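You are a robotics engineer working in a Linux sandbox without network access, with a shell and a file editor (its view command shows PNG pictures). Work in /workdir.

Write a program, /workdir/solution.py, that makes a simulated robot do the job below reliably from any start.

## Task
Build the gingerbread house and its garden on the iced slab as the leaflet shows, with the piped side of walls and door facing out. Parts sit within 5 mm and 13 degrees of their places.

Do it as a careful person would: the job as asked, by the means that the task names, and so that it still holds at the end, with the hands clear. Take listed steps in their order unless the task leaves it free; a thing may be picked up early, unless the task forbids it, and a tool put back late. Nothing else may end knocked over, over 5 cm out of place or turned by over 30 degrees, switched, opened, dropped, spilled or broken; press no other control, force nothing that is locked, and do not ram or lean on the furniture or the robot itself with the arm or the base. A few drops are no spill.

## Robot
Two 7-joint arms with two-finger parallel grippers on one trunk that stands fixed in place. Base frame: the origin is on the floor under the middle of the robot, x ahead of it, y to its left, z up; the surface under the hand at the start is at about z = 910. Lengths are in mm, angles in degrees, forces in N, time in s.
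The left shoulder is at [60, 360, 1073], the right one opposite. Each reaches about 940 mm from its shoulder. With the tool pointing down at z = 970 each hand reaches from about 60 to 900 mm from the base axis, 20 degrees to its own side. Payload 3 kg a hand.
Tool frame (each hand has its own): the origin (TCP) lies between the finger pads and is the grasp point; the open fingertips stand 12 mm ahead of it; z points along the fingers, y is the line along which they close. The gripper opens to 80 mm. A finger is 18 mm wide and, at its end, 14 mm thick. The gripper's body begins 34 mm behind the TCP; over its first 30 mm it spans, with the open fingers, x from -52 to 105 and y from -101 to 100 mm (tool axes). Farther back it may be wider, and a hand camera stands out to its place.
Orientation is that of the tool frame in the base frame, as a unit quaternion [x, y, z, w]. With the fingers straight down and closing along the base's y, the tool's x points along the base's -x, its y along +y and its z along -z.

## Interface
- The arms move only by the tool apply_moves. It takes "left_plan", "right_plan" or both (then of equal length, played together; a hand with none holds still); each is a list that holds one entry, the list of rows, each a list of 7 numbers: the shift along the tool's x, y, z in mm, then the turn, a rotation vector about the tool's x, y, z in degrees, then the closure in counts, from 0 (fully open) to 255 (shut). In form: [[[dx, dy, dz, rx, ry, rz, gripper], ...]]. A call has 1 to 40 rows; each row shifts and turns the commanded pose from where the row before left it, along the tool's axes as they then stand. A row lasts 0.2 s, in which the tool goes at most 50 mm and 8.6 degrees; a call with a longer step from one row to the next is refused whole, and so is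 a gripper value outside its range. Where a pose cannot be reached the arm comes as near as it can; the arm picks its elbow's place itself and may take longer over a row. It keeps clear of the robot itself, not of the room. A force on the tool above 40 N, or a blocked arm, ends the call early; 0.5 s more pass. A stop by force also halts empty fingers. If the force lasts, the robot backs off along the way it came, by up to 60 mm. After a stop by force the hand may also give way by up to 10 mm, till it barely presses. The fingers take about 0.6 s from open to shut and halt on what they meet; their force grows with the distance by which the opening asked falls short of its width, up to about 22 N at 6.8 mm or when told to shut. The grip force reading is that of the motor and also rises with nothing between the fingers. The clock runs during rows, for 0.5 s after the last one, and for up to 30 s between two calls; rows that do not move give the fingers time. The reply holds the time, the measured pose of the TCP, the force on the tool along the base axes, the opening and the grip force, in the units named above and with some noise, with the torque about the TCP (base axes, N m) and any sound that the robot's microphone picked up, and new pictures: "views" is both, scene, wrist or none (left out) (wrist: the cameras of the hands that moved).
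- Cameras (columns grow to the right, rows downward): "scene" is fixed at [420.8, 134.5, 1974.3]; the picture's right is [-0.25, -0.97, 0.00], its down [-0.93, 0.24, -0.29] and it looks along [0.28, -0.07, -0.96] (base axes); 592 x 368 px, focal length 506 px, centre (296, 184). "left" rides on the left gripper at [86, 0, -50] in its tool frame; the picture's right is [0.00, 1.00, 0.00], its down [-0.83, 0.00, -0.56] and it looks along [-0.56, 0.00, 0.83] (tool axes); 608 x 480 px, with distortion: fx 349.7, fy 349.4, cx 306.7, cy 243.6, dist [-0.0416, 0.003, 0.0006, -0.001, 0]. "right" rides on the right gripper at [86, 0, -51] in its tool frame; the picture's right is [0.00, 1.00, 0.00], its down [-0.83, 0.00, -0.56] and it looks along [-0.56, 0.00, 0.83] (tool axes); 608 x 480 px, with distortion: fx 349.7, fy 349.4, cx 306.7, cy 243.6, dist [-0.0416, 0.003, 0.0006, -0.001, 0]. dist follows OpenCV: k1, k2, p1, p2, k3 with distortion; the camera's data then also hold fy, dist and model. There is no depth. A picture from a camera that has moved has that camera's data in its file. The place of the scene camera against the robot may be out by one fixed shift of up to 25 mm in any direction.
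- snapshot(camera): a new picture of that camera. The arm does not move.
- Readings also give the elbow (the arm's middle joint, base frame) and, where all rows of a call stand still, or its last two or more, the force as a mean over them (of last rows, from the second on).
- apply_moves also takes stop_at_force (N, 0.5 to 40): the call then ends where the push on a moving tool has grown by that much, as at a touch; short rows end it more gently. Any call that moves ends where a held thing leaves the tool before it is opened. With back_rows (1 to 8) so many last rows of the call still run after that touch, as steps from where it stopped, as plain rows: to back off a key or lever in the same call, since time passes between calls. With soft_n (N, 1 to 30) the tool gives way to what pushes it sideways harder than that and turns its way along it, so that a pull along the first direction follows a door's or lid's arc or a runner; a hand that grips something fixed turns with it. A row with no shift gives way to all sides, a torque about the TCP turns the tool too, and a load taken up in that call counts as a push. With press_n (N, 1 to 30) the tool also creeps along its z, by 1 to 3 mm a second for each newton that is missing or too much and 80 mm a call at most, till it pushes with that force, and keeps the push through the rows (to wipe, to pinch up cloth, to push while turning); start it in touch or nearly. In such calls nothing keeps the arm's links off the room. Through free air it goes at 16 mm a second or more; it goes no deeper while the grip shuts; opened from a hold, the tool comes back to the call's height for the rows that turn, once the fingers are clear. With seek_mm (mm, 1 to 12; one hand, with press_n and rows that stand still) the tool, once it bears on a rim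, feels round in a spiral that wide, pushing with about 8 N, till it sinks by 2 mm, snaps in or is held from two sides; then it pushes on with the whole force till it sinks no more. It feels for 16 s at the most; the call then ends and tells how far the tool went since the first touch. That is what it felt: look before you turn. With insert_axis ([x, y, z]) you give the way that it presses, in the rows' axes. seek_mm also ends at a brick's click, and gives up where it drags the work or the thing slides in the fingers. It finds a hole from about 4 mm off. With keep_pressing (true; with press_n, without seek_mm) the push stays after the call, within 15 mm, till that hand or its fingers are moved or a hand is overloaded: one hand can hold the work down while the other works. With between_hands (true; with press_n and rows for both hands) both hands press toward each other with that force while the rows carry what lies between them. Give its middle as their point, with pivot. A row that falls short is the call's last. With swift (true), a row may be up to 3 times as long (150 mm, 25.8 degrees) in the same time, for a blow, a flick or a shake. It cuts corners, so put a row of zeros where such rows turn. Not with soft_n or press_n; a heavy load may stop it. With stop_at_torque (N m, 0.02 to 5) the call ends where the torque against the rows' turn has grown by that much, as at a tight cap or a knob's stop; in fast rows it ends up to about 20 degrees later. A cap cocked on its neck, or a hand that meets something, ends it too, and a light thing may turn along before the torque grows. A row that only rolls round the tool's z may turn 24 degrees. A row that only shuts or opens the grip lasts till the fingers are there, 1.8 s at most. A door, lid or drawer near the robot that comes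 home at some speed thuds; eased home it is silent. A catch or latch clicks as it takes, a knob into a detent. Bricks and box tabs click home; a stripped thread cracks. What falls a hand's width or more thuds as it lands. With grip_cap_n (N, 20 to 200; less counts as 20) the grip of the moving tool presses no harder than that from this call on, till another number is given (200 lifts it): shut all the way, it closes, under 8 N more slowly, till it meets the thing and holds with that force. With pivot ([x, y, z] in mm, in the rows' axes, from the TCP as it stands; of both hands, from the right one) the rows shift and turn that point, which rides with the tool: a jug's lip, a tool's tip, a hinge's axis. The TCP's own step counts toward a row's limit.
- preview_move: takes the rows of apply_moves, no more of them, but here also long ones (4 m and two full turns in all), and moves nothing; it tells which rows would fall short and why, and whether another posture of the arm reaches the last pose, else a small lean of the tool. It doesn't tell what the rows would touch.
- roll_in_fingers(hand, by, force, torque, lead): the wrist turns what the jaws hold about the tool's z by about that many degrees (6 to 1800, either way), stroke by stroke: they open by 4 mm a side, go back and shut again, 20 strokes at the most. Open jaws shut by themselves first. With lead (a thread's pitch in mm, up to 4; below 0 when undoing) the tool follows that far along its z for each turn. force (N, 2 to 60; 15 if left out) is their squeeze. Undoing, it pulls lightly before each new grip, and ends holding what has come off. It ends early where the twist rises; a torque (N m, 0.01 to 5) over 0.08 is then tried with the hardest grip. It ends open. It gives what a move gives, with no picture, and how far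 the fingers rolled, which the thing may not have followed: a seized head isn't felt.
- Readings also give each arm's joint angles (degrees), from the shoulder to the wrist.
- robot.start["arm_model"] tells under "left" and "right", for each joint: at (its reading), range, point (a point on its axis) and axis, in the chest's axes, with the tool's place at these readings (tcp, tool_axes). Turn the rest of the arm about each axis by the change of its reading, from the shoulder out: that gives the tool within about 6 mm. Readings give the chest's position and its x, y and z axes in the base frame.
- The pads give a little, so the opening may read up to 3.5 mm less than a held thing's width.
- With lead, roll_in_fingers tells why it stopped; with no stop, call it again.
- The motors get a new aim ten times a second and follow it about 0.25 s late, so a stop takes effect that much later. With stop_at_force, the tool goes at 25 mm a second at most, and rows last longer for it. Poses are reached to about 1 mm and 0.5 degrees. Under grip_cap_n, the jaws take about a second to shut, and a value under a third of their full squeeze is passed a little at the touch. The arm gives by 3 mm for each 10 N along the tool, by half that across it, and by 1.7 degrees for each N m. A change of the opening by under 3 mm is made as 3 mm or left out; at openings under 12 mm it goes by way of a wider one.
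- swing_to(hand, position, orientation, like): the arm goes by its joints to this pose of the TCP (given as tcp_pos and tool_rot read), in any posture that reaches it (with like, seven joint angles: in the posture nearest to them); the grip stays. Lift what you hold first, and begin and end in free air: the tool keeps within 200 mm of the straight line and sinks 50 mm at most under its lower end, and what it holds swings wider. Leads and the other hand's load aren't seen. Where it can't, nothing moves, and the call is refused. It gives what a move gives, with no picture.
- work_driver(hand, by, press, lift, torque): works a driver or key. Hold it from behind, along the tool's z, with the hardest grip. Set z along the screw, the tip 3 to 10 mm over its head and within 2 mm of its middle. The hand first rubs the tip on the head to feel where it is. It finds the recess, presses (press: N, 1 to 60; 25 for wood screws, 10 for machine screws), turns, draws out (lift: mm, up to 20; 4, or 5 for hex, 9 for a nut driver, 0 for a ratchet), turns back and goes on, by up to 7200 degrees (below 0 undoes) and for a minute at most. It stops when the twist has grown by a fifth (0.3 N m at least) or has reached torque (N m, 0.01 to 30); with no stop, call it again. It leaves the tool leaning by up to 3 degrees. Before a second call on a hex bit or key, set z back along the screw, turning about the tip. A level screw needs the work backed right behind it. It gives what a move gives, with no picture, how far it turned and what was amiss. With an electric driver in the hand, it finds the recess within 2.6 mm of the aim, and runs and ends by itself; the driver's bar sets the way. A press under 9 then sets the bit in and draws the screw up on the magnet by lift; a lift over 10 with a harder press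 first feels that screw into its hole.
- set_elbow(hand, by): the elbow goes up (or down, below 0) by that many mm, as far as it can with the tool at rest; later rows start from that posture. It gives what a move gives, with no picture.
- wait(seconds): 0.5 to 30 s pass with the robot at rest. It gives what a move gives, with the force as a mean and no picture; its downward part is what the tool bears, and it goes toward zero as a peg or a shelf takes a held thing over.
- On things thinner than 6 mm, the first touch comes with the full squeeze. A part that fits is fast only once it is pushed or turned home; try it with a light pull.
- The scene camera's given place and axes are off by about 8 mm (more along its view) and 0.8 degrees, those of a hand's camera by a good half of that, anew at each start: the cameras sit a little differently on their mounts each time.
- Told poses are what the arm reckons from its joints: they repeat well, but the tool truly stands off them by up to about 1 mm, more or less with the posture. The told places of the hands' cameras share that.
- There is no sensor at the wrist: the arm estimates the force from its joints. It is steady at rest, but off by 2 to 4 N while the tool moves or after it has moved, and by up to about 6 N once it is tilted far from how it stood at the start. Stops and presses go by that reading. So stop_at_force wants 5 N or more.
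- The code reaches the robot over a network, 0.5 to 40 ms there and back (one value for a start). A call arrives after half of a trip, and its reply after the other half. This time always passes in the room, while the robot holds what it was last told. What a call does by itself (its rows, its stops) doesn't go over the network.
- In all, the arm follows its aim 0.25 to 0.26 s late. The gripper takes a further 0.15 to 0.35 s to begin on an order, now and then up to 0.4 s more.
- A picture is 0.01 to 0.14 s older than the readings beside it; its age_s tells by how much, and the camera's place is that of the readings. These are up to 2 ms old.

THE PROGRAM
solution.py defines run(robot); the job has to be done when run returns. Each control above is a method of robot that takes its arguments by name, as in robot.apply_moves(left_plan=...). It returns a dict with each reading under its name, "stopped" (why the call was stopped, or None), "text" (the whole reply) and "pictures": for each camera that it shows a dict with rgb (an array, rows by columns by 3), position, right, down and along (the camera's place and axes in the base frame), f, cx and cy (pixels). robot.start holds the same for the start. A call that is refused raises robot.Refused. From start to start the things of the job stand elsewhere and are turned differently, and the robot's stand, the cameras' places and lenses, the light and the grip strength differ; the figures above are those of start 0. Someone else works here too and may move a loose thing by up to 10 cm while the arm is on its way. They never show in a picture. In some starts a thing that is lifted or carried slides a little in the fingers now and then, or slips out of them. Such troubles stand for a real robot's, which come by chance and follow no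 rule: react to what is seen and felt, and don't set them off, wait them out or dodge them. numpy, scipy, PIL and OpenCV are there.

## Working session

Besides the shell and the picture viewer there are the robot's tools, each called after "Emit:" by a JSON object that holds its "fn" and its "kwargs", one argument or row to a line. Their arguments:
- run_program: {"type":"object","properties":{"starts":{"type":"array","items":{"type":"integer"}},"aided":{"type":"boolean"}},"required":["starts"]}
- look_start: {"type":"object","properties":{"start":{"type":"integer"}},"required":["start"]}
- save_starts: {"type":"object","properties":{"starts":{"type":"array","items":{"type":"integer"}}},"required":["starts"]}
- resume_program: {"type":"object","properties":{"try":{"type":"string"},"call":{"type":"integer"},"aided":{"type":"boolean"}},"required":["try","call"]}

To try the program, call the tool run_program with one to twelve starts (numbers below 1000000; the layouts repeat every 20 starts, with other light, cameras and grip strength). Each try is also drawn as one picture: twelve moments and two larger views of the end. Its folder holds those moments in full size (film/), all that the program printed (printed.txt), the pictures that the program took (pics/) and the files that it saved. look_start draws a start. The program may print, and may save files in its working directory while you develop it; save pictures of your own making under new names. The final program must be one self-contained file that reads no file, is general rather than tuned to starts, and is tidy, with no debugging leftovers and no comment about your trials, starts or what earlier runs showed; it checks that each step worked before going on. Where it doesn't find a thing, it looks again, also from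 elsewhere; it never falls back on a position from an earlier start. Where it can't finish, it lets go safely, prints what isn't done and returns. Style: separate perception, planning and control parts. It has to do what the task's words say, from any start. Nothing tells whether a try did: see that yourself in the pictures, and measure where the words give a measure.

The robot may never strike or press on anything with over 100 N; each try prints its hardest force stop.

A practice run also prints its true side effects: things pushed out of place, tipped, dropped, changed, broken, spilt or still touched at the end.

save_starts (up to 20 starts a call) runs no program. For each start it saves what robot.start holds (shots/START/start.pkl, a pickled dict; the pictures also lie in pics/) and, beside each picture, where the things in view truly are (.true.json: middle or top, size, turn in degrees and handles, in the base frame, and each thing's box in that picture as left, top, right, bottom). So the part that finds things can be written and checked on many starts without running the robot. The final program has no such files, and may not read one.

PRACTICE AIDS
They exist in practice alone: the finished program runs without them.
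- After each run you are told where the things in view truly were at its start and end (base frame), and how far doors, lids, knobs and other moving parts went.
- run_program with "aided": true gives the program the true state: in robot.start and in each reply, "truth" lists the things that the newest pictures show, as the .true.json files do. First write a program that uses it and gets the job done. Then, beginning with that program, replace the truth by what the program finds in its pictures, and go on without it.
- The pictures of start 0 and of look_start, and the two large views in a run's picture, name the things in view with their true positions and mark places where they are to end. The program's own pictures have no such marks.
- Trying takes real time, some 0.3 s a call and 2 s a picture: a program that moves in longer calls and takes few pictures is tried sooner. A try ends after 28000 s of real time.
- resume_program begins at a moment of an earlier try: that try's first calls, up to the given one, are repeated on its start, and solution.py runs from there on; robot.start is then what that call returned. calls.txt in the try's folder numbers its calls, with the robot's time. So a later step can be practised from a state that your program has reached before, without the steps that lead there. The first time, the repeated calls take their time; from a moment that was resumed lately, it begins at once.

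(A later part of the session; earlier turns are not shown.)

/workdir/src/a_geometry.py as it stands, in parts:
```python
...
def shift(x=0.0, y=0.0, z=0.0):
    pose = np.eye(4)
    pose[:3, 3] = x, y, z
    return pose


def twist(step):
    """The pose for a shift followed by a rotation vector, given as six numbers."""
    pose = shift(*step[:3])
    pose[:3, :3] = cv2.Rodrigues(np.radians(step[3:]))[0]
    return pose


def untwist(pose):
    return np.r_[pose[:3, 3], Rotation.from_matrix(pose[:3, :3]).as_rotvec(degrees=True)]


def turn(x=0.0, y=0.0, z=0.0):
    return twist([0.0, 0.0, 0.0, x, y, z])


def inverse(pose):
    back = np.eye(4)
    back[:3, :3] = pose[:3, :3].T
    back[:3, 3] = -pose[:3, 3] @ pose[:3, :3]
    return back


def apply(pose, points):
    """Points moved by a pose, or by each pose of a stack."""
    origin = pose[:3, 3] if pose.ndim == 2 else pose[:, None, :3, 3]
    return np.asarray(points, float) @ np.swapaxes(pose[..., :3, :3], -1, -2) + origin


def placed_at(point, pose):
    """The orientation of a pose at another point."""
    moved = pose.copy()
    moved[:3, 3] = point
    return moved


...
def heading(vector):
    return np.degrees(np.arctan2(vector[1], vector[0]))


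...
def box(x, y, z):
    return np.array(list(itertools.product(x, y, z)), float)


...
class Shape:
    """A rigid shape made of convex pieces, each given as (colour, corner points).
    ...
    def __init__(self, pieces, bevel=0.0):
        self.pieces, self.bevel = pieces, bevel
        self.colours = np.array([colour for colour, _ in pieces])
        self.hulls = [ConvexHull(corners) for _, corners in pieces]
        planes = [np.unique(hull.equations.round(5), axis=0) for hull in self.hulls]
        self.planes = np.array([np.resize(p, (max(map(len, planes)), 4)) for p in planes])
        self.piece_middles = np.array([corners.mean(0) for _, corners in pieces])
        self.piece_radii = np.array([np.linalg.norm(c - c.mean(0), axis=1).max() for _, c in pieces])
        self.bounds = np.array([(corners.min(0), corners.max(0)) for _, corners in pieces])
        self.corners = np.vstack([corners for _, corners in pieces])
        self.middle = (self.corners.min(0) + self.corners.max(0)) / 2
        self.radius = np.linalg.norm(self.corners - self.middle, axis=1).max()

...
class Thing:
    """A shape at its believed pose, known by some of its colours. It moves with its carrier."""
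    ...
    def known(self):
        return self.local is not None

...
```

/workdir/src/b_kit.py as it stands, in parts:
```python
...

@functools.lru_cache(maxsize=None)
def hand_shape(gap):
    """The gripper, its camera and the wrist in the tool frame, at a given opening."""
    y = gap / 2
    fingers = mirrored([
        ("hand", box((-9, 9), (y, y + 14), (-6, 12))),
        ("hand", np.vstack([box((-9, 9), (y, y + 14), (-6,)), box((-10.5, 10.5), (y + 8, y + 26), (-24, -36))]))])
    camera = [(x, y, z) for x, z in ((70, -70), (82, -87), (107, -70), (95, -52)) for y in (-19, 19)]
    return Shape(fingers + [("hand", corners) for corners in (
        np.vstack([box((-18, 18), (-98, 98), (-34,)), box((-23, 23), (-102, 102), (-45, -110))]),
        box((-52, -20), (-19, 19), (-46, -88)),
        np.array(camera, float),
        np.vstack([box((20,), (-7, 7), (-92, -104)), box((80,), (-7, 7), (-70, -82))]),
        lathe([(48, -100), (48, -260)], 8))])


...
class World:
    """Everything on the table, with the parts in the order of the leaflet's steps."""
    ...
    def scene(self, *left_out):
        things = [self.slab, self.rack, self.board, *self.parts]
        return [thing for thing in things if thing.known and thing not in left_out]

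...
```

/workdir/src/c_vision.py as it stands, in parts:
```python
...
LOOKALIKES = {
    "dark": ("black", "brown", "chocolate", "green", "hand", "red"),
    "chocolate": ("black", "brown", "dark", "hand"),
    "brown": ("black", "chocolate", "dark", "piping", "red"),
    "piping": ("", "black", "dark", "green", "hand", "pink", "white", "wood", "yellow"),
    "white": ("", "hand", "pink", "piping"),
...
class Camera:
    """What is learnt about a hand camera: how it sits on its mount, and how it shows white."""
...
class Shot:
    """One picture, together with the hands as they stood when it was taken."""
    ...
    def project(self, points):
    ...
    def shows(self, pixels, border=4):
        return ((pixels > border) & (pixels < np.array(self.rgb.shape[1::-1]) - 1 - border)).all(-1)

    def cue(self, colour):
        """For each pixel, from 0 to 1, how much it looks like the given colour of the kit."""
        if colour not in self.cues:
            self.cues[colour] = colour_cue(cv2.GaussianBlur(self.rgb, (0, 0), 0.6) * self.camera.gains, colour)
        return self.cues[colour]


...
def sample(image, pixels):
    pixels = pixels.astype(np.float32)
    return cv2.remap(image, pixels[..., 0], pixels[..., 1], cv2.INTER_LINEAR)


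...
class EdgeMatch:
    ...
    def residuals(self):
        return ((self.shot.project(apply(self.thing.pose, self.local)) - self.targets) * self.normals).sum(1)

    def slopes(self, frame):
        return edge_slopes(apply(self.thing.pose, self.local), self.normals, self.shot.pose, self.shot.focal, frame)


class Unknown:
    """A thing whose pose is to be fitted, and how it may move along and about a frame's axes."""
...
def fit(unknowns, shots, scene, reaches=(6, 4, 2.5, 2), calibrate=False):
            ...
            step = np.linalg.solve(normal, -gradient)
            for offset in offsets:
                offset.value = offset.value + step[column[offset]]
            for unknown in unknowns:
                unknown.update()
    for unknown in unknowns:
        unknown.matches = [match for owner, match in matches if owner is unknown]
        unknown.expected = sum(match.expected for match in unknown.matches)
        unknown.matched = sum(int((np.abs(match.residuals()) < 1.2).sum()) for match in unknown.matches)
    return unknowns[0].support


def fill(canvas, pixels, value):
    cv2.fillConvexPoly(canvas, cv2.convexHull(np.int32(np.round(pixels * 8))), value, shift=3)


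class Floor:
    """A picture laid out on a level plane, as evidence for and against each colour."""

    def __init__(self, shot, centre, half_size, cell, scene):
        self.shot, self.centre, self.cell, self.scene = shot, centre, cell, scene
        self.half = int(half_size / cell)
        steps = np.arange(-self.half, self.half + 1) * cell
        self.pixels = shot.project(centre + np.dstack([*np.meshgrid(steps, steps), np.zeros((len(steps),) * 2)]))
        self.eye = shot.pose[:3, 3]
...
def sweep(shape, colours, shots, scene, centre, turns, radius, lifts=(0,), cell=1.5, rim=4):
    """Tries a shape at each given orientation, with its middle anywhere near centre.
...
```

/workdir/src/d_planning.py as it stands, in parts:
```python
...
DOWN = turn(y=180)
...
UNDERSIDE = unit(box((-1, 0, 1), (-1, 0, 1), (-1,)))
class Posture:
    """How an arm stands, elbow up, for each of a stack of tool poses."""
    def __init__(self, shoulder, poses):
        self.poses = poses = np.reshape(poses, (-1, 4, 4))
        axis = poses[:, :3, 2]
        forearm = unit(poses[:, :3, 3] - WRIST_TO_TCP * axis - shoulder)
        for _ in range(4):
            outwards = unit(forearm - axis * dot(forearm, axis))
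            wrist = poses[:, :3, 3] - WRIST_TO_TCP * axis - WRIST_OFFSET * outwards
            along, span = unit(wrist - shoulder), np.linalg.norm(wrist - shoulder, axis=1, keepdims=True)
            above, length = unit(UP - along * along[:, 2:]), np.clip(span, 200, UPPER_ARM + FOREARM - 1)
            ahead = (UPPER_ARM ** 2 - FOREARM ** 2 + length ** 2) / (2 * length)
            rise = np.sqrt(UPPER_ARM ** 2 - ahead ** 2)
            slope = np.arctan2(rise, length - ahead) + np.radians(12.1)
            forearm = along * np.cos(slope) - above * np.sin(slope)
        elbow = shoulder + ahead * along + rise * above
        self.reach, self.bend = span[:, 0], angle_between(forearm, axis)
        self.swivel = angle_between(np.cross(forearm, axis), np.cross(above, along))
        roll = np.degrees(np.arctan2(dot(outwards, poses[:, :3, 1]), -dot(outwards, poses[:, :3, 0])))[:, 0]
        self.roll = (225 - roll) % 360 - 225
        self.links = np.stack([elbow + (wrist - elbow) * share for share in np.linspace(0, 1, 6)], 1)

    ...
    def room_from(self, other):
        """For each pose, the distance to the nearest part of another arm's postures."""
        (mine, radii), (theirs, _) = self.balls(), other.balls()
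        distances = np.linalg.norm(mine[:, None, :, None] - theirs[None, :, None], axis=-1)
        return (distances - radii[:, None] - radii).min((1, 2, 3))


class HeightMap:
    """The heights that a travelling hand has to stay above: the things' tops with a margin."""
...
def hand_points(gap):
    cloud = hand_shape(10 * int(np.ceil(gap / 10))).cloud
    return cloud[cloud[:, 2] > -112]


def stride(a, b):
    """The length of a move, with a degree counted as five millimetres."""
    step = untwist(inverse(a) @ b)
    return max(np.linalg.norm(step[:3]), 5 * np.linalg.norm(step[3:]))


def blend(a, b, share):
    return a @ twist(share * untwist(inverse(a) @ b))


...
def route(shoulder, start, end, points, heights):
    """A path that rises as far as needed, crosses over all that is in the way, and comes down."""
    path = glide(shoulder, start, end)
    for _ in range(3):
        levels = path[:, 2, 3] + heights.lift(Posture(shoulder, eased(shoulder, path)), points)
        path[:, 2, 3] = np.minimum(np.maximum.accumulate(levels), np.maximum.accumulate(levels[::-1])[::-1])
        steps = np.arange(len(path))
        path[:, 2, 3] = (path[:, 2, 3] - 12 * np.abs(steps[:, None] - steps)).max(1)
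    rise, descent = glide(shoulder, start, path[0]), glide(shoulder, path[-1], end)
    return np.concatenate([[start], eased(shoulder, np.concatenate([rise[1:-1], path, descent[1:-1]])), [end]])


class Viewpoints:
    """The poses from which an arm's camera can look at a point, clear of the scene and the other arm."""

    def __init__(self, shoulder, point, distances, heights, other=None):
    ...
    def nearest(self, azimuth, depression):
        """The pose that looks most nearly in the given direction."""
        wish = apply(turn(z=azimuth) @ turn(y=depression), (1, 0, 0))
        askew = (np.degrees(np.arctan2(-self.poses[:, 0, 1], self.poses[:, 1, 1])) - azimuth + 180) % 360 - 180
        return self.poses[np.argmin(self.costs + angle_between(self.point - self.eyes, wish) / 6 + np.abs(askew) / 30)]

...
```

```bash
cd /workdir; sed -i 's/self.roll = (225 - roll) % 360 - 225/self.roll = (225 - np.sign(shoulder[1]) * roll) % 360 - 225/' src/d_planning.py
python - <<'E'
s=open('/workdir/src/d_planning.py').read()
s=s.rstrip('\n')+'''


def footprint_room(tray, others, move):
    """The least distance from other things that a tray keeps while it slides by a level move."""
    points = np.vstack([apply(thing.pose, thing.shape.cloud) for thing in others])
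    points = apply(inverse(tray.pose), points[points[:, 2] < TABLE + 25])
    low, high = tray.shape.corners.min(0)[:2], tray.shape.corners.max(0)[:2]
    steps = np.linspace(0, 1, 12)[:, None, None] * (move @ tray.pose[:3, :3])[:2]
    return np.maximum(low - points[:, :2] + steps, points[:, :2] - steps - high).max(2).min()


def plan_draw(tray, needs, others):
    """The shortest slide of a tray after which each (shoulder, point on it, distance) need is met."""
    moves = box(range(0, -241, -8), range(-48, 49, 8), (0,))
    excess = np.max([np.linalg.norm((apply(tray.pose, point) + moves - shoulder)[:, :2], axis=1) - distance
                     for shoulder, point, distance in needs], 0)
    costs = np.linalg.norm(moves * [1, 1.5, 1], axis=1) + 20 * np.maximum(excess, 0)
    wanted = min(footprint_room(tray, others, moves[0] * 0), 8)
    return moves[min(np.argsort(costs)[:100],
                     key=lambda k: costs[k] + 15 * max(wanted - footprint_room(tray, others, moves[k]), 0))]


'''
open('/workdir/src/d_planning.py','w').write(s)
E
cat > src/e_control.py <<'E'
# --------------------------------------------------------------------------------------------
# Control: the arms
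# --------------------------------------------------------------------------------------------


class Setback(Exception):
    """A step did not work; the message says what was seen or felt."""


def paced(path, speed):
    """The poses, one for each row, that follow a path at up to speed mm a row, gently at both ends."""
    marks = np.r_[0, np.cumsum([stride(a, b) for a, b in itertools.pairwise(path)])]
    poses, done = [], 0.0
    while done < marks[-1] - 0.01:
        done = min(done + min(speed, 7 + 0.7 * done, 4 + 0.4 * (marks[-1] - done)), marks[-1])
        k = np.searchsorted(marks, done)
        poses.append(blend(path[k - 1], path[k], (done - marks[k - 1]) / (marks[k] - marks[k - 1])))
    return poses


class Arm:
    """One arm with its hand and camera. Its goal is the pose that it was last told to take."""

    def __init__(self, rig, side):
        self.rig, self.side, self.camera, self.closure = rig, side, Camera(), 0
        start = rig.robot.start
        self.shoulder = np.add(start["chest position"], start["arm_model"][side]["point"][0])
        self.rest = shift(470, self.shoulder[1], TABLE + 260) @ DOWN
        self.hand = Thing("hand", hand_shape(80))
        self.read(start)
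        self.goal = self.pose

    @property
    def pose(self):
        return self.hand.pose

    @property
    def posture(self):
        return Posture(self.shoulder, self.pose)

    def read(self, reply):
        self.gap, self.force = reply[f"{self.side}_finger_gap"], np.array(reply[f"{self.side}_wrist_force"])
        pose = shift(*reply[f"{self.side}_tcp_pos"])
        pose[:3, :3] = Rotation.from_quat(reply[f"{self.side}_tool_rot"]).as_matrix()
        self.hand.pose, self.hand.shape = pose, hand_shape(round(self.gap))

    def play(self, poses, **options):
        """Plays one row for each pose. Returns why the robot stopped, or None."""
        for first in range(0, len(poses), 40):
            chunk = poses[first:first + 40]
            rows = [[*map(float, untwist(inverse(a) @ b)), self.closure] for a, b in itertools.pairwise([self.goal, *chunk])]
            reply = self.rig.robot.apply_moves(**{f"{self.side}_plan": [rows]}, **options)
            for arm in self.rig.arms:
                arm.read(reply)
            self.goal = self.pose if reply["stopped"] else chunk[-1]
            if reply["stopped"]:
                return reply["stopped"]
        return None

    def follow(self, path, speed):
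        """Follows a path through free air to its end."""
        stopped = self.play(paced([self.goal, *path], speed) + [path[-1]])
        if not stopped and stride(self.pose, self.goal) > 6:
            stopped = self.play([self.goal] * 4)
        if stopped or stride(self.pose, self.goal) > 8:
            self.goal = self.pose
            raise Setback(f"the {self.side} arm did not arrive: {stopped or 'it fell short'}")

    def feel_way(self, pose, speed=3.0, force=8.0):
        """Goes slowly straight to a pose, unless it meets something. Returns how far it stays short."""
        self.play(paced([self.goal, pose], speed) + [pose], stop_at_force=force)
        return np.linalg.norm((pose - self.pose)[:3, 3])

    def settle(self, pose, point, tolerance=0.25):
        """Takes a pose so exactly that a point in the tool frame is within tolerance, sideways."""
        self.follow([pose], 6)
        for _ in range(4):
            error = apply(pose, point) - apply(self.pose, point)
            if np.linalg.norm(error[:2]) < tolerance:
                break
            self.follow([shift(*0.8 * error[:2]) @ self.goal], 6)

    def set_opening(self, gap):
        """Opens the fingers to a width, or with 0 shuts them on what lies between them."""
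        self.closure = round(255 * (1 - gap / 80))
        self.play([self.goal] * 3)


class Rig:
    """Both arms, kept out of each other's way."""

    def __init__(self, robot, world):
        self.robot, self.world = robot, world
        self.arms = self.left, self.right = Arm(self, "left"), Arm(self, "right")
        self.lowest = TABLE + 150

    def other(self, arm):
        return self.right if arm is self.left else self.left

    def heights(self, margin):
        world = self.world
        things = [thing for thing in [*world.scene(), world.backdrop]
                  if thing.known and thing.carrier not in (self.left.hand, self.right.hand)]
        return HeightMap(things, margin, self.lowest)

    def travel(self, arm, target):
        """Takes the hand, and what it holds, over everything to a pose."""
        if stride(arm.goal, target) < 1:
            return
        load = [apply(part.local, part.shape.cloud) for part in self.world.load(arm.hand)]
        gap = max(arm.gap, 80 * (1 - arm.closure / 255))
        points = np.vstack([hand_points(min(gap, 80)), *load])
        path = route(arm.shoulder, arm.goal, target, points, self.heights(14 if load else 22))
        other = self.other(arm)
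        if Posture(arm.shoulder, path).room_from(other.posture).min() < 25 and not self.world.load(other.hand):
            if target is not arm.rest:
                self.withdraw(other)
        arm.follow(path, 24 if load else 40)

    def withdraw(self, arm):
        self.travel(arm, arm.rest)

    def shot(self, arm, picture=None):
        """A new picture of an arm's camera, or a given one, with the hands as they stand."""
        picture = picture or self.robot.snapshot(camera=arm.side)["pictures"][arm.side]
        return Shot(picture, arm.camera, [Thing("hand", each.hand.shape, pose=each.pose) for each in self.arms])

    def viewpoints(self, arm, point, distances):
        """Where an arm can look at a point from; an idle other arm is taken to make way."""
        other = self.other(arm)
        busy = self.world.load(other.hand)
        posture = other.posture if busy else Posture(other.shoulder, other.rest)
        views = Viewpoints(arm.shoulder, point, distances, self.heights(22), posture)
        if not len(views.poses):
            raise Setback(f"the {arm.side} camera cannot get a view")
        return views

    def look_at(self, arm, point, distance, azimuth, depression):
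        """A picture of a point from about the given side, counted from the way that the arm points."""
        views = self.viewpoints(arm, point, (distance, 1.25 * distance))
        if not self.world.load(arm.hand):
            arm.closure = 0
        self.travel(arm, views.nearest(heading(point - arm.shoulder) + azimuth, depression))
        return self.shot(arm)

    def nearer_arm(self, point):
        return min(self.arms, key=lambda arm: np.linalg.norm(point - arm.shoulder))


E
cat > src/f_finding.py <<'E'
# --------------------------------------------------------------------------------------------
# Perception with the arms: finding things and measuring where they are
# --------------------------------------------------------------------------------------------

WORK_AREA = box(range(470, 900, 200), range(-500, 501, 200), (TABLE + 15,))


def yaws(limit, step, around=0.0):
    return [turn(z=around + angle) for angle in np.arange(-limit, limit + 0.1, step)]


def resting_height(shape, orientation):
    """How high the middle of a shape lies above the surface that it rests on."""
    return -apply(orientation, shape.corners - shape.middle)[:, 2].min()


class Finder:
    """Keeps the world's poses up to date from the hand cameras."""

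    def __init__(self, rig):
        self.rig, self.world = rig, rig.world

    def survey(self):
        """Calibrates both cameras on the slab and finds the trays and all loose parts."""
        rig, world = self.rig, self.world
        first = [rig.shot(arm, rig.robot.start["pictures"][arm.side]) for arm in rig.arms]
        self.find_slab(first)
        world.backdrop.pose = world.slab.pose
        shots = first + self.calibrate(rig.left, first[0]) + self.calibrate(rig.right, first[1])
        for tray, arm, side in ((world.rack, rig.left, 330), (world.board, rig.right, -300)):
            self.find_tray(tray, arm, apply(world.slab.pose, (-60, side, -5)), shots)
        for part in world.parts:
            if not part.known:
                self.spot(part, shots)
        rig.lowest = TABLE + 50

    def find_slab(self, shots):
        """Finds the slab's pattern of slots in the given pictures, or else in new ones."""
        slab, height = self.world.slab, TABLE + SLAB_HEIGHT / 2
        guess = slab.middle if slab.known else np.array([700.0, 0.0, height])
        others = [thing for thing in self.world.scene(slab) if thing.carrier is not slab]
        lookouts = itertools.product(((0, 0, 0), (0, 200, 0), (0, -200, 0), (-150, 0, 0)), self.idle_arms())
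        for step, arm in [(None, None), *lookouts]:
            if arm:
                shots = [self.rig.look_at(arm, guess + step, 380, 0, 65)]
            centre = np.r_[guess[:2], height]
            slab.pose = sweep(SLAB, ["dark"], shots, others, centre, yaws(40, 2), 240, cell=2.5)[0][1]
            if fit([Unknown(slab, [20, 20, 1, 0, 0, 5], slab.pose)], shots, self.world.scene(), (10, 6, 4, 3)) > 0.4:
                return
        raise Setback("the slab is not to be seen")

    def idle_arms(self):
        return [arm for arm in self.rig.arms if not self.world.load(arm.hand)]

    def calibrate(self, arm, first):
        """Learns how a camera sits on its hand from views all round the slab, and its white from the icing."""
        slab = self.world.slab
        middle = apply(slab.pose, (-42, 0, 0))
        shots = [self.rig.look_at(arm, middle, 290, *side) for side in ((-70, 62), (0, 38), (0, 80), (70, 62))]
        unknown = Unknown(slab, [10, 10, 1, 0, 0, 3], slab.pose)
        if fit([unknown], [first, *shots], [slab], (12, 8, 4, 2.5, 2), calibrate=True) < 0.7:
            self.find_slab(shots[-1:])
            return self.calibrate(arm, shots[-1])
        icing = apply(slab.pose, box(range(-160, 80, 10), range(-125, 130, 10), (0,)))
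        white = np.median(np.vstack([sample(shot.rgb, pixels[None, shot.shows(pixels)])[0]
                                     for shot in shots for pixels in [shot.project(icing)]]), 0)
        arm.camera.gains = np.float32(white.mean() / white)
        return shots

    def find_tray(self, tray, arm, guess, shots):
        """Finds the rack or the board with the parts that it holds. New pictures are added to shots."""
        world = self.world
        parts = world.load(tray) if tray.known else [p for p in world.parts if p.tray is tray and p.home is not None]
        locals_ = [part.local if tray.known else part.home for part in parts]
        pieces = [(colour, apply(local, corners)) for part, local in zip(parts, locals_) for colour, corners in part.shape.pieces]
        laden = Thing(tray.name, Shape(tray.shape.pieces + pieces), ("wood", "brown", "green"))
        others = [thing for thing in world.scene(tray) if thing.carrier is not tray]
        centre = np.r_[guess[:2], TABLE + resting_height(tray.shape, turn())]
        for azimuth in (0, -50, 50, 0):
            shots.append(self.rig.look_at(arm, centre, 330, azimuth, 70))
            laden.pose = sweep(tray.shape, ["wood"], shots[-1:], others, centre, yaws(36, 3), 180, cell=3, rim=15)[0][1]
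            centre = apply(laden.pose, tray.shape.middle)
            shots.append(self.rig.look_at(arm, centre, 300, azimuth + 40 * np.sign(arm.shoulder[1]), 55))
            if fit([Unknown(laden, [10, 10, 0.5, 0, 0, 4])], shots[-2:], others, (14, 8, 4, 3)) > 0.4:
                tray.pose = laden.pose
                for part, local in zip(parts, locals_):
                    part.carrier, part.local = tray, local
                return
        raise Setback(f"the {tray.name} is not to be seen")

    def candidates(self, part, shots, centres, radius):
        """Likely poses of a part, lying in any way near the centres, best first."""
        kind, found = part.kind, []
        steps = 7.5 if part.shape.radius > 50 else 15 if part.shape.radius > 20 else 45
        for centre, rest in itertools.product(centres, kind.rests):
            round_part = len(kind.symmetries) > 12
            turns = [turn(z=yaw) @ rest for yaw in np.arange(0, 1 if round_part and abs(rest[2, 2]) > 0.9 else 360, steps)]
            middle = np.r_[centre[:2], TABLE + resting_height(part.shape, rest) + 10]
            seeing = [shot for shot in shots if shot.shows(shot.project(middle), -60)]
            if seeing:
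                results = sweep(part.shape, kind.colours[:1], seeing, self.world.scene(part), middle, turns, radius, (-10, 1, 9))
                found += [(score * np.sqrt(len(seeing)), pose) for score, pose in results[:2]]
        return sorted(found, key=lambda result: -result[0])

    def spot(self, part, shots):
        """Takes the likeliest place in the work area for that of a loose part, until it is looked at."""
        found = self.candidates(part, shots, WORK_AREA, 105)
        if found and found[0][0] > 0.3:
            part.pose = found[0][1]


E
cat > w/build.sh <<'E'
#!/bin/bash
cd /workdir
cat src/[a-y]_*.py > solution.py
for x in "$@"; do cat w/$x.py >> solution.py; done
python -c "import ast;ast.parse(open('solution.py').read())" && wc -l solution.py
E
chmod +x w/build.sh
cat > w/dbg.py <<'E'


# ---- debugging aids
import pickle as _pk, time as _time
np.set_printoptions(precision=2, suppress=True, linewidth=200)
_N = dict(call=0, shot=0)
def _log(*a): print(f"[{_N['call']} {_time.process_time():.0f}s]", *a)
class _Spy:
    def __init__(s, r): s.r = r; s.start = r.start; s.Refused = r.Refused; s.last = r.start
    def __getattr__(s, n):
        def f(**k):
            _N['call'] += 1
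            rep = getattr(s.r, n)(**k)
            if n != 'snapshot':
                s.last = rep
                t = [l for l in rep.get('text', '').split('\n') if l and not l.startswith(('left_', 'right_', 'chest', 't:', 'left joints allow', 'right joints allow'))]
                if t or rep.get('stopped'): _log('   TEXT', rep.get('stopped'), t)
            return rep
        return f
_rig_init = Rig.__init__
def _ri(s, robot, world): _rig_init(s, _Spy(robot), world)
Rig.__init__ = _ri
_shot = Rig.shot
def _sh(s, arm, picture=None):
    picture = picture or s.robot.snapshot(camera=arm.side)["pictures"][arm.side]
    shot = _shot(s, arm, picture); _N['shot'] += 1; shot.n = _N['shot']
    w = s.world
    _pk.dump(dict(jpg=cv2.imencode('.png', np.asarray(picture['rgb']))[1], picture={k: v for k, v in picture.items() if k != 'rgb'}, side=arm.side, call=_N['call'],
        hands=[(a.gap, a.pose) for a in s.arms], mounts=[(a.camera.mount.value, a.camera.gains) for a in s.arms],
        world={t.name: (t.pose, t.carrier.name if t.carrier else None) for t in w.scene() + [w.backdrop] if t.known}), open(f's{shot.n:03d}.pkl', 'wb'))
    return shot
Rig.shot = _sh
_fit = fit
def fit(unknowns, shots, scene, *a, **k):
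    r = _fit(unknowns, shots, scene, *a, **k)
    _log('  fit', [getattr(s, 'n', 0) for s in shots], *[f'{u.thing.name} {u.matched}/{u.expected} d{u.offset.value}' for u in unknowns])
    return r
E
cat > w/x1.py <<'E'
def run(robot):
    w=World();rig=Rig(robot,w);f=Finder(rig)
    f.survey()
    for a in rig.arms: _log(a.side,a.camera.mount.value,a.camera.gains)
    for t in [w.slab,w.rack,w.board]+[p for p in w.parts if p.home is None]:
        _log(t.name,*((t.middle,t.pose[:3,2],heading(t.pose[:3,0])) if t.known else ('?',)))
    for p in w.parts:
        if p.home is None and p.known:
            for az,dep in ((-45,55),(0,75),(45,55)):
                try: s=rig.look_at(rig.right,p.middle,170,az,dep);_log(p.name,s.n)
                except Setback as e: _log(e)
E
w/build.sh dbg x1; cd w; cat > fake.py <<'E'
"kinematic stand-in that returns the start pictures; only to shake out errors"
import sys,pickle,numpy as np,os
sys.path.insert(0,'/workdir');os.makedirs('/tmp/fk',exist_ok=True);os.chdir('/tmp/fk')
import solution as S
from scipy.spatial.transform import Rotation as R
class F:
    class Refused(Exception): pass
    def __init__(s,i):
        s.start=pickle.load(open(f'/workdir/shots/{i}/start.pkl','rb'));s.st=dict(s.start);s.P={}
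        for n in('left','right'):
            p=S.shift(*s.st[n+'_tcp_pos']);p[:3,:3]=R.from_quat(s.st[n+'_tool_rot']).as_matrix();s.P[n]=p
    def apply_moves(s,**k):
        for n in('left','right'):
            for r in k.get(n+'_plan',[[]])[0]:
                assert np.linalg.norm(r[:3])<=50 and np.linalg.norm(r[3:6])<=8.6,r
                s.P[n]=s.P[n]@S.twist(np.array(r[:6]));s.st[n+'_finger_gap']=80*(1-r[6]/255)
            s.st[n+'_tcp_pos']=s.P[n][:3,3];s.st[n+'_tool_rot']=R.from_matrix(s.P[n][:3,:3]).as_quat()
            if n+'_plan' in k: print('   move',n,len(k[n+'_plan'][0]),s.P[n][:3,3].round(),s.P[n][:3,2])
        s.st['text']='';return s.st
    def snapshot(s,camera): return s.start
S.run(F(int(sys.argv[1])))
E
time python fake.py 2
```

```text
< truncated: earlier output is in /tmp/bash_jobs.1000/b3c338a288e4/stdout >
   move right 13 [ 727. -107. 1126.] [ 0.   -0.16 -0.99]
[1569 270s]   fit [782, 783, 784, 785, 786] slab 2059/3164 d[ 0.05  0.07 -0.18 -0.   -0.    0.  ]
[1569 270s]   fit [786] slab 412/634 d[-0.06 -0.47 -0.51 -0.    0.   -0.54]
   move right 23 [ 695.  -29. 1126.] [-0.11  0.11 -0.99]
   move right 16 [ 556. -161. 1119.] [ 0.31  0.18 -0.93]
   move right 10 [ 688.  -84. 1126.] [-0.14 -0.08 -0.99]
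   move right 13 [ 727. -107. 1126.] [ 0.   -0.16 -0.99]
[1577 271s]   fit [786, 787, 788, 789, 790] slab 2059/3164 d[ 0.05  0.07 -0.18 -0.   -0.    0.  ]
[1577 271s]   fit [790] slab 412/634 d[-0.05 -0.46 -0.51 -0.    0.   -0.54]
   move right 23 [ 695.  -29. 1126.] [-0.11  0.11 -0.99]
   move right 16 [ 556. -161. 1119.] [ 0.31  0.18 -0.93]
   move right 10 [ 688.  -84. 1126.] [-0.14 -0.08 -0.99]
   move right 13 [ 727. -107. 1126.] [ 0.   -0.16 -0.99]
[1585 272s]   fit [790, 791, 792, 793, 794] slab 2059/3164 d[ 0.05  0.07 -0.18 -0.   -0.    0.  ]
[1585 273s]   fit [794] slab 412/634 d[-0.06 -0.47 -0.51 -0.    0.   -0.54]
   move right 23 [ 695.  -29. 1126.] [-0.11  0.11 -0.99]
   move right 16 [ 556. -161. 1119.] [ 0.31  0.18 -0.93]
   move right 10 [ 688.  -84. 1126.] [-0.14 -0.08 -0.99]
   move right 13 [ 727. -107. 1126.] [ 0.   -0.16 -0.99]
[1593 274s]   fit [794, 795, 796, 797, 798] slab 2059/3164 d[ 0.05  0.07 -0.18 -0.   -0.    0.  ]
[1593 274s]   fit [798] slab 412/634 d[-0.05 -0.46 -0.51 -0.    0.   -0.54]
   move right 23 [ 695.  -29. 1126.] [-0.11  0.11 -0.99]
   move right 16 [ 556. -161. 1119.] [ 0.31  0.18 -0.93]
   move right 10 [ 688.  -84. 1126.] [-0.14 -0.08 -0.99]
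   move right 13 [ 727. -107. 1126.] [ 0.   -0.16 -0.99]
[1601 275s]   fit [798, 799, 800, 801, 802] slab 2059/3164 d[ 0.05  0.07 -0.18 -0.   -0.    0.  ]
[1601 275s]   fit [802] slab 412/634 d[-0.06 -0.47 -0.51 -0.    0.   -0.54]
   move right 23 [ 695.  -29. 1126.] [-0.11  0.11 -0.99]
   move right 16 [ 556. -161. 1119.] [ 0.31  0.18 -0.93]
   move right 10 [ 688.  -84. 1126.] [-0.14 -0.08 -0.99]
   move right 13 [ 727. -107. 1126.] [ 0.   -0.16 -0.99]
[1609 276s]   fit [802, 803, 804, 805, 806] slab 2059/3164 d[ 0.05  0.07 -0.18 -0.   -0.    0.  ]
[1609 277s]   fit [806] slab 412/634 d[-0.05 -0.46 -0.51 -0.    0.   -0.54]
   move right 23 [ 695.  -29. 1126.] [-0.11  0.11 -0.99]
   move right 16 [ 556. -161. 1119.] [ 0.31  0.18 -0.93]
   move right 10 [ 688.  -84. 1126.] [-0.14 -0.08 -0.99]
   move right 13 [ 727. -107. 1126.] [ 0.   -0.16 -0.99]
[1617 278s]   fit [806, 807, 808, 809, 810] slab 2059/3164 d[ 0.05  0.06 -0.18 -0.   -0.    0.  ]
[1617 278s]   fit [810] slab 412/634 d[-0.06 -0.46 -0.51 -0.    0.   -0.54]
   move right 23 [ 695.  -29. 1126.] [-0.11  0.11 -0.99]
   move right 16 [ 556. -161. 1119.] [ 0.31  0.18 -0.93]
   move right 10 [ 688.  -84. 1126.] [-0.14 -0.08 -0.99]
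   move right 13 [ 727. -107. 1126.] [ 0.   -0.16 -0.99]
[1625 279s]   fit [810, 811, 812, 813, 814] slab 2059/3164 d[ 0.05  0.07 -0.18 -0.   -0.    0.  ]
[1625 279s]   fit [814] slab 412/634 d[-0.06 -0.47 -0.51 -0.    0.   -0.54]
   move right 23 [ 695.  -29. 1126.] [-0.11  0.11 -0.99]
   move right 16 [ 556. -161. 1119.] [ 0.31  0.18 -0.93]
   move right 10 [ 688.  -84. 1126.] [-0.14 -0.08 -0.99]
   move right 13 [ 727. -107. 1126.] [ 0.   -0.16 -0.99]
[1633 280s]   fit [814, 815, 816, 817, 818] slab 2059/3164 d[ 0.05  0.07 -0.18 -0.   -0.    0.  ]
[1633 280s]   fit [818] slab 412/634 d[-0.05 -0.46 -0.51 -0.    0.   -0.54]
   move right 23 [ 695.  -29. 1126.] [-0.11  0.11 -0.99]
   move right 16 [ 556. -161. 1119.] [ 0.31  0.18 -0.93]
   move right 10 [ 688.  -84. 1126.] [-0.14 -0.08 -0.99]
   move right 13 [ 727. -107. 1126.] [ 0.   -0.16 -0.99]
[1641 281s]   fit [818, 819, 820, 821, 822] slab 2059/3164 d[ 0.05  0.07 -0.18 -0.   -0.    0.  ]
[1641 282s]   fit [822] slab 412/634 d[-0.06 -0.47 -0.51 -0.    0.   -0.54]
   move right 23 [ 695.  -29. 1126.] [-0.11  0.11 -0.99]
   move right 16 [ 556. -161. 1119.] [ 0.31  0.18 -0.93]
   move right 10 [ 688.  -84. 1126.] 
Still running in the background as job /tmp/bash_jobs.1000/b3c338a288e4 (pid 2102).
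```

```bash
kill -- -$(cat /tmp/bash_jobs.1000/b3c338a288e4/pid); rm -rf /tmp/fk; cd /workdir; python - <<'E'
s=open('src/f_finding.py').read()
a=s.index('        middle = apply(slab.pose, (-42, 0, 0))');b=s.index('        icing = ')
s=s[:a]+'''        for _ in range(3):
            middle = apply(slab.pose, (-42, 0, 0))
            shots = [self.rig.look_at(arm, middle, 290, *side) for side in ((-70, 62), (0, 38), (0, 80), (70, 62))]
            unknown = Unknown(slab, [10, 10, 1, 0, 0, 3], slab.pose)
            fit([unknown], [first, *shots], [slab], (12, 8, 4, 2.5, 2), calibrate=True)
            if all(match.matched >= 0.6 * match.expected for match in unknown.matches):
                break
            first, arm.camera.mount.value = shots[-1], np.zeros(6)
            self.find_slab([first])
        else:
            raise Setback(f"the {arm.side} camera's pictures of the slab do not agree")
'''+s[b:]
open('src/f_finding.py','w').write(s)
s=open('src/c_vision.py').read()
s=s.replace('''    def slopes(self, frame):''','''    @property
    def matched(self):
        return int((np.abs(self.residuals()) < 1.2).sum())

    def slopes(self, frame):''')
s=s.replace("sum(int((np.abs(match.residuals()) < 1.2).sum()) for match in unknown.matches)","sum(match.matched for match in unknown.matches)")
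open('src/c_vision.py','w').write(s)
E
w/build.sh dbg x1; cd w; sed -i 's/^S.run(F(int(sys.argv\[1\])))/S.EdgeMatch.matched=property(lambda s:s.expected)\nS.run(F(int(sys.argv[1])))/' fake.py; time timeout 200 python fake.py 2 2>&1 | tail -45 | cut -c1-170
```

```text
1369 solution.py
   move left 9 [ 653.  -28. 1116.] [ 0.02 -0.01 -1.  ]
   move left 14 [ 625. -124. 1100.] [ 0.17  0.1  -0.98]
[8 3s]   fit [1, 3, 4, 5, 6] slab 2657/2657 d[ 0.03 -1.2   0.17  0.    0.   -0.17]
   move left 19 [ 470.  360. 1170.] [ 0.  0. -1.]
   move right 17 [ 689.  -37. 1127.] [-0.11  0.11 -0.99]
   move right 16 [ 550. -168. 1120.] [ 0.31  0.18 -0.93]
   move right 10 [ 682.  -92. 1127.] [-0.14 -0.08 -0.99]
   move right 13 [ 721. -115. 1127.] [ 0.   -0.16 -0.99]
[17 4s]   fit [2, 7, 8, 9, 10] slab 2910/2910 d[ 5.69  7.43 -0.27  0.   -0.    0.83]
   move left 11 [ 653.  284. 1155.] [-0.15  0.04 -0.99]
   move left 12 [ 678.  213. 1116.] [ 0.02  0.01 -1.  ]
[21 6s]   fit [11, 12] rack 1627/1627 d[ 1.94  4.21 -3.78 -0.    0.   -0.29]
   move right 17 [ 644. -362. 1158.] [-0.16  0.   -0.99]
   move right 12 [ 691. -305. 1119.] [ 0.01 -0.01 -1.  ]
[25 7s]   fit [13, 14] board 1514/1514 d[ 3.85  0.69 -0.42 -0.    0.    0.18]
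[25 77s] left [ 0.11 -0.88  1.28 -0.24 -0.02 -0.04] [0.94 0.99 1.08]
[25 77s] right [-0.65  0.93 -2.29 -0.14  0.13  0.2 ] [0.92 0.99 1.1 ]
[25 77s] slab [726.87 -62.59 919.13] [0. 0. 1.] -0.6333269075457718
[25 77s] rack [753.96 259.79 916.22] [0. 0. 1.] 5.712176222174341
[25 77s] board [ 754.9  -364.68  922.58] [0. 0. 1.] 0.1792491859937436
[25 77s] wafer roll [783.  464.  916.6] [1. 0. 0.] 0.0
[25 77s] red gumdrop [ 575.   -441.5   931.44] [-1.    0.   -0.09] -7.016709298534876e-15
[25 77s] green gumdrop [ 540.5 -370.5  933.5] [0. 0. 1.] 0.0
[25 77s] yellow gumdrop [ 629.5  -217.5   931.44] [-0.   -1.   -0.09] 89.99999999999999
Traceback (most recent call last):
  File "/workdir/w/fake.py", line 22, in <module>
    S.run(F(int(sys.argv[1])))
    ~~~~~^^^^^^^^^^^^^^^^^^^^^
  File "/workdir/solution.py", line 1368, in run
    try: s=rig.look_at(rig.right,p.middle,170,az,dep);_log(p.name,s.n)
           ~~~~~~~~~~~^^^^^^^^^^^^^^^^^^^^^^^^^^^^^^^
  File "/workdir/solution.py", line 1196, in look_at
    views = self.viewpoints(arm, point, (distance, 1.25 * distance))
  File "/workdir/solution.py", line 1189, in viewpoints
    views = Viewpoints(arm.shoulder, point, distances, self.heights(22), posture)
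  File "/workdir/solution.py", line 901, in __init__
    free = heights.lift(posture, hand_points(80)[::3]) <= 0
           ~~~~~~~~~~~~^^^^^^^^^^^^^^^^^^^^^^^^^^^^^^^
  File "/workdir/solution.py", line 834, in lift
    points = np.concatenate([apply(posture.poses, points), posture.underside], 1)
                                                           ^^^^^^^^^^^^^^^^^
  File "/workdir/solution.py", line 800, in underside
    return (self.links[:, 3:, None] + 70 * UNDERSIDE).reshape(len(self.poses), -1, 3)
           ~~~~~~~~~~~~~~~~~~~~~~~~~~~~~~~~~~~~~~~~~~~~~~~~~~^^^^^^^^^^^^^^^^^^^^^^^^
ValueError: cannot reshape array of size 0 into shape (0,newaxis,3)
real	1m16.336s
user	1m17.035s
sys	0m0.363s
```

```bash
cd /workdir; python - <<'E'
s=open('src/c_vision.py').read()
a=s.index('class Floor')
s=s[:a]+'''class Clues:
    """What pictures say for and against each colour, apart from the things that are known."""

    def __init__(self, shots, scene):
        self.shots, self.scene, self.maps = shots, scene, {}

    def evidence(self, shot, colour):
        """From -1 to 1; zero where a hand is in the way or a known thing explains the colour."""
        if (shot, colour) not in self.maps:
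            silent, back = np.zeros(shot.rgb.shape[:2], np.uint8), inverse(shot.pose)
            for thing in [*self.scene, *shot.hands]:
                for piece_colour, corners in thing.shape.pieces:
                    if piece_colour in (colour, "hand", *LOOKALIKES[colour]):
                        points = apply(thing.pose, corners)
                        if apply(back, points)[:, 2].min() > 15:
                            fill(silent, shot.project(points), 1)
            self.maps[shot, colour] = (2 * shot.cue(colour) - 1) * (cv2.dilate(silent, np.ones((7, 7), np.uint8)) == 0)
        return self.maps[shot, colour]

    def patches(self, colour, size, count):
        """The places on the table where most of a colour is unexplained within a patch of some size."""
        cell = 2.0
        ground = np.dstack(np.meshgrid(np.arange(300, 1000, cell), np.arange(-700, 700, cell), [TABLE + 18]))
        total = sum(np.maximum(sample(self.evidence(shot, colour), shot.project(ground)), 0) for shot in self.shots)
        total, places = cv2.GaussianBlur(total, (0, 0), size / cell / 2), []
        while len(places) < count and total.max() > 0.02:
            places.append(ground[np.unravel_index(total.argmax(), total.shape)])
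            total[(np.abs(ground - places[-1]) < 45).all(2)] = 0
        return places


class Floor:
    """A picture's evidence for a colour, laid out on a level plane round a centre."""

    def __init__(self, clues, shot, colour, centre, half_size, cell):
        self.colour, self.centre, self.cell, self.eye = colour, centre, cell, shot.pose[:3, 3]
        self.half = int(half_size / cell)
        steps = np.arange(-self.half, self.half + 1) * cell
        self.evidence = sample(clues.evidence(shot, colour), shot.project(centre + np.dstack(np.meshgrid(steps, steps, [0]))))

    def cells(self, points):
        """Where points fall on the plane as the camera sees them, in cells from its centre."""
        sight = points - self.eye
        on_plane = self.eye + sight * (self.centre[2] - self.eye[2]) / np.minimum(sight[..., 2:], -1)
        return (on_plane - self.centre)[..., :2] / self.cell

    def agreement(self, shape, pose, rim):
        """How well the silhouette of a shape's pieces of this colour fits, for each cell of its middle."""
        cells = self.cells(apply(pose, shape.corners)) - self.cells(apply(pose, shape.middle))
        grow = max(1, round(rim / self.cell))
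        half = min(int(np.abs(cells).max()) + grow + 1, self.half)
        inside = np.zeros((2 * half + 1,) * 2, np.uint8)
        for colour, corners in zip(shape.colours, np.split(cells, shape.piece_ends)):
            if colour == self.colour:
                fill(inside, corners + half, 1)
        around = cv2.dilate(inside, np.ones((2 * grow + 1,) * 2, np.uint8)) - inside
        template = np.float32(inside / max(inside.sum(), 1) - around / max(around.sum(), 1)) / 2
        return cv2.filter2D(self.evidence, -1, template, borderType=cv2.BORDER_CONSTANT)


def sweep(shape, colour, clues, centre, turns, radius, lifts=(0,), cell=1.5, rim=4):
    """Tries a shape at each given orientation, with its middle anywhere near centre.

    Returns (score, pose) for the best place at each orientation, best first. Each picture
    adds up to 1 to the score.
    """
    half_size = radius + 1.5 * shape.radius + 2 * max(np.abs(lifts))
    floors = [Floor(clues, shot, colour, centre, half_size, cell) for shot in clues.shots
              if shot.shows(shot.project(centre), -350 * radius / np.linalg.norm(shot.pose[:3, 3] - centre))]
    steps = np.arange(-radius, radius + cell / 2, cell)
    middles = centre + np.stack(np.meshgrid(steps, steps, lifts), -1).reshape(len(steps), -1, 3)
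    lookups = [floor.cells(middles) + floor.half for floor in floors]
    results = []
    for orientation in turns:
        pose = placed_at(centre, orientation) @ shift(*-shape.middle)
        scores = np.zeros(middles.shape[:2])
        for floor, lookup in zip(floors, lookups):
            scores += sample(floor.agreement(shape, pose, rim), lookup)
        best = np.unravel_index(scores.argmax(), scores.shape)
        results.append((float(scores[best]), shift(*middles[best] - centre) @ pose))
    return sorted(results, key=lambda result: -result[0])


'''
open('src/c_vision.py','w').write(s)
s=open('src/a_geometry.py').read()
s=s.replace("""        self.middle = (self""","""        self.piece_ends = np.cumsum([len(corners) for _, corners in pieces])
        self.middle = (self""",1)
open('src/a_geometry.py','w').write(s)
s=open('src/d_planning.py').read()
s=s.replace("return (self.links[:, 3:, None] + 70 * UNDERSIDE).reshape(len(self.poses), -1, 3)","return np.concatenate([self.links[:, k, None] + 70 * UNDERSIDE for k in (3, 4, 5)], 1)")
open('src/d_planning.py','w').write(s)
s=open('src/f_finding.py').read()
s=s.replace('sweep(SLAB, ["dark"], shots, others, centre,','sweep(SLAB, "dark", Clues(shots, others), centre,')
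s=s.replace('sweep(tray.shape, ["wood"], shots[-1:], others, centre,','sweep(tray.shape, "wood", Clues(shots[-1:], others), centre,')
s=s.replace('WORK_AREA = box(range(470, 900, 200), range(-500, 501, 200), (TABLE + 15,))\n\n\n','\n')
a=s.index('    def candidates')
s=s[:a]+'''    def candidates(self, part, shots, centres, radius, cell=1.5):
        """Scored poses of a part, lying in any way near the centres, best first."""
        clues, found = shots if isinstance(shots, Clues) else Clues(shots, self.world.scene(part)), []
        for centre, (rest, turns) in itertools.product(centres, lying_turns(part.kind)):
            middle = np.r_[centre[:2], TABLE + resting_height(part.shape, rest) + 10]
            found += sweep(part.shape, part.colours[0], clues, middle, turns, radius, (-10, -4, 2, 8), cell)[:2]
        return sorted(found, key=lambda result: -result[0])

    def spot(self, part, shots):
        """Takes the likeliest place on the table for that of a loose part, until it is looked at."""
        clues = Clues(shots, self.world.scene(part))
        patches = clues.patches(part.colours[0], min(part.shape.radius, 25), 12 if part.kind is WAFERS else 4)
        found = self.candidates(part, clues, patches, 15 + 0.6 * part.shape.radius)
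        if found and found[0][0] > 0.5:
            part.pose = found[0][1]


'''
s=s.replace('class Finder:','''@functools.lru_cache(maxsize=None)
def lying_turns(kind):
    """For each way that a part can lie, the orientations at all headings that look different."""
    ways = []
    for rest in kind.rests:
        turns = []
        for yaw in np.arange(0, 360, 7.5 if kind.shape.radius > 50 else 15 if kind.shape.radius > 20 else 30):
            alike = (turn(z=yaw) @ rest @ kind.symmetries)[:, :3, :3]
            if all(np.abs(alike - other[:3, :3]).max((1, 2)).min() > 0.05 for other in turns):
                turns.append(turn(z=yaw) @ rest)
        ways.append((rest, turns))
    return ways


class Finder:''')
open('src/f_finding.py','w').write(s)
E
w/build.sh dbg x1; cd w; time timeout 200 python fake.py 2 2>&1 | grep -v move| tail -25 | cut -c1-170
```

```text
1396 solution.py
[8 3s]   fit [1, 3, 4, 5, 6] slab 2657/2657 d[ 0.03 -1.2   0.17  0.    0.   -0.17]
[17 5s]   fit [2, 7, 8, 9, 10] slab 2910/2910 d[ 5.69  7.43 -0.27  0.   -0.    0.83]
[21 7s]   fit [11, 12] rack 1627/1627 d[ 1.94  4.21 -3.78 -0.    0.   -0.29]
[25 8s]   fit [13, 14] board 1514/1514 d[ 3.85  0.69 -0.42 -0.    0.    0.18]
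[25 20s] left [ 0.11 -0.88  1.28 -0.24 -0.02 -0.04] [0.94 0.99 1.08]
[25 20s] right [-0.65  0.93 -2.29 -0.14  0.13  0.2 ] [0.92 0.99 1.1 ]
[25 20s] slab [726.87 -62.59 919.13] [0. 0. 1.] -0.6333269075457718
[25 20s] rack [753.96 259.79 916.22] [0. 0. 1.] 5.712176222174341
[25 20s] board [ 754.9  -364.68  922.58] [0. 0. 1.] 0.1792491859937436
[25 20s] wafer roll [839.67 134.17 916.6 ] [0.99 0.13 0.  ] 7.499999999999999
[25 20s] red gumdrop [ 576.01 -441.49  934.5 ] [0. 0. 1.] 0.0
[25 20s] green gumdrop [ 536.51 -371.49  940.5 ] [0. 0. 1.] 0.0
[25 20s] yellow gumdrop [ 629.51 -216.49  932.44] [ 0.5  -0.86 -0.09] 120.00000000000001
[28 20s] wafer roll 15
[30 20s] wafer roll 16
[32 20s] wafer roll 17
[34 21s] red gumdrop 18
[36 21s] red gumdrop 19
[38 21s] red gumdrop 20
[40 21s] green gumdrop 21
[42 21s] green gumdrop 22
[44 21s] green gumdrop 23
[46 22s] yellow gumdrop 24
[48 22s] yellow gumdrop 25
[50 22s] yellow gumdrop 26
real	0m21.794s
user	0m21.516s
sys	0m0.472s
```

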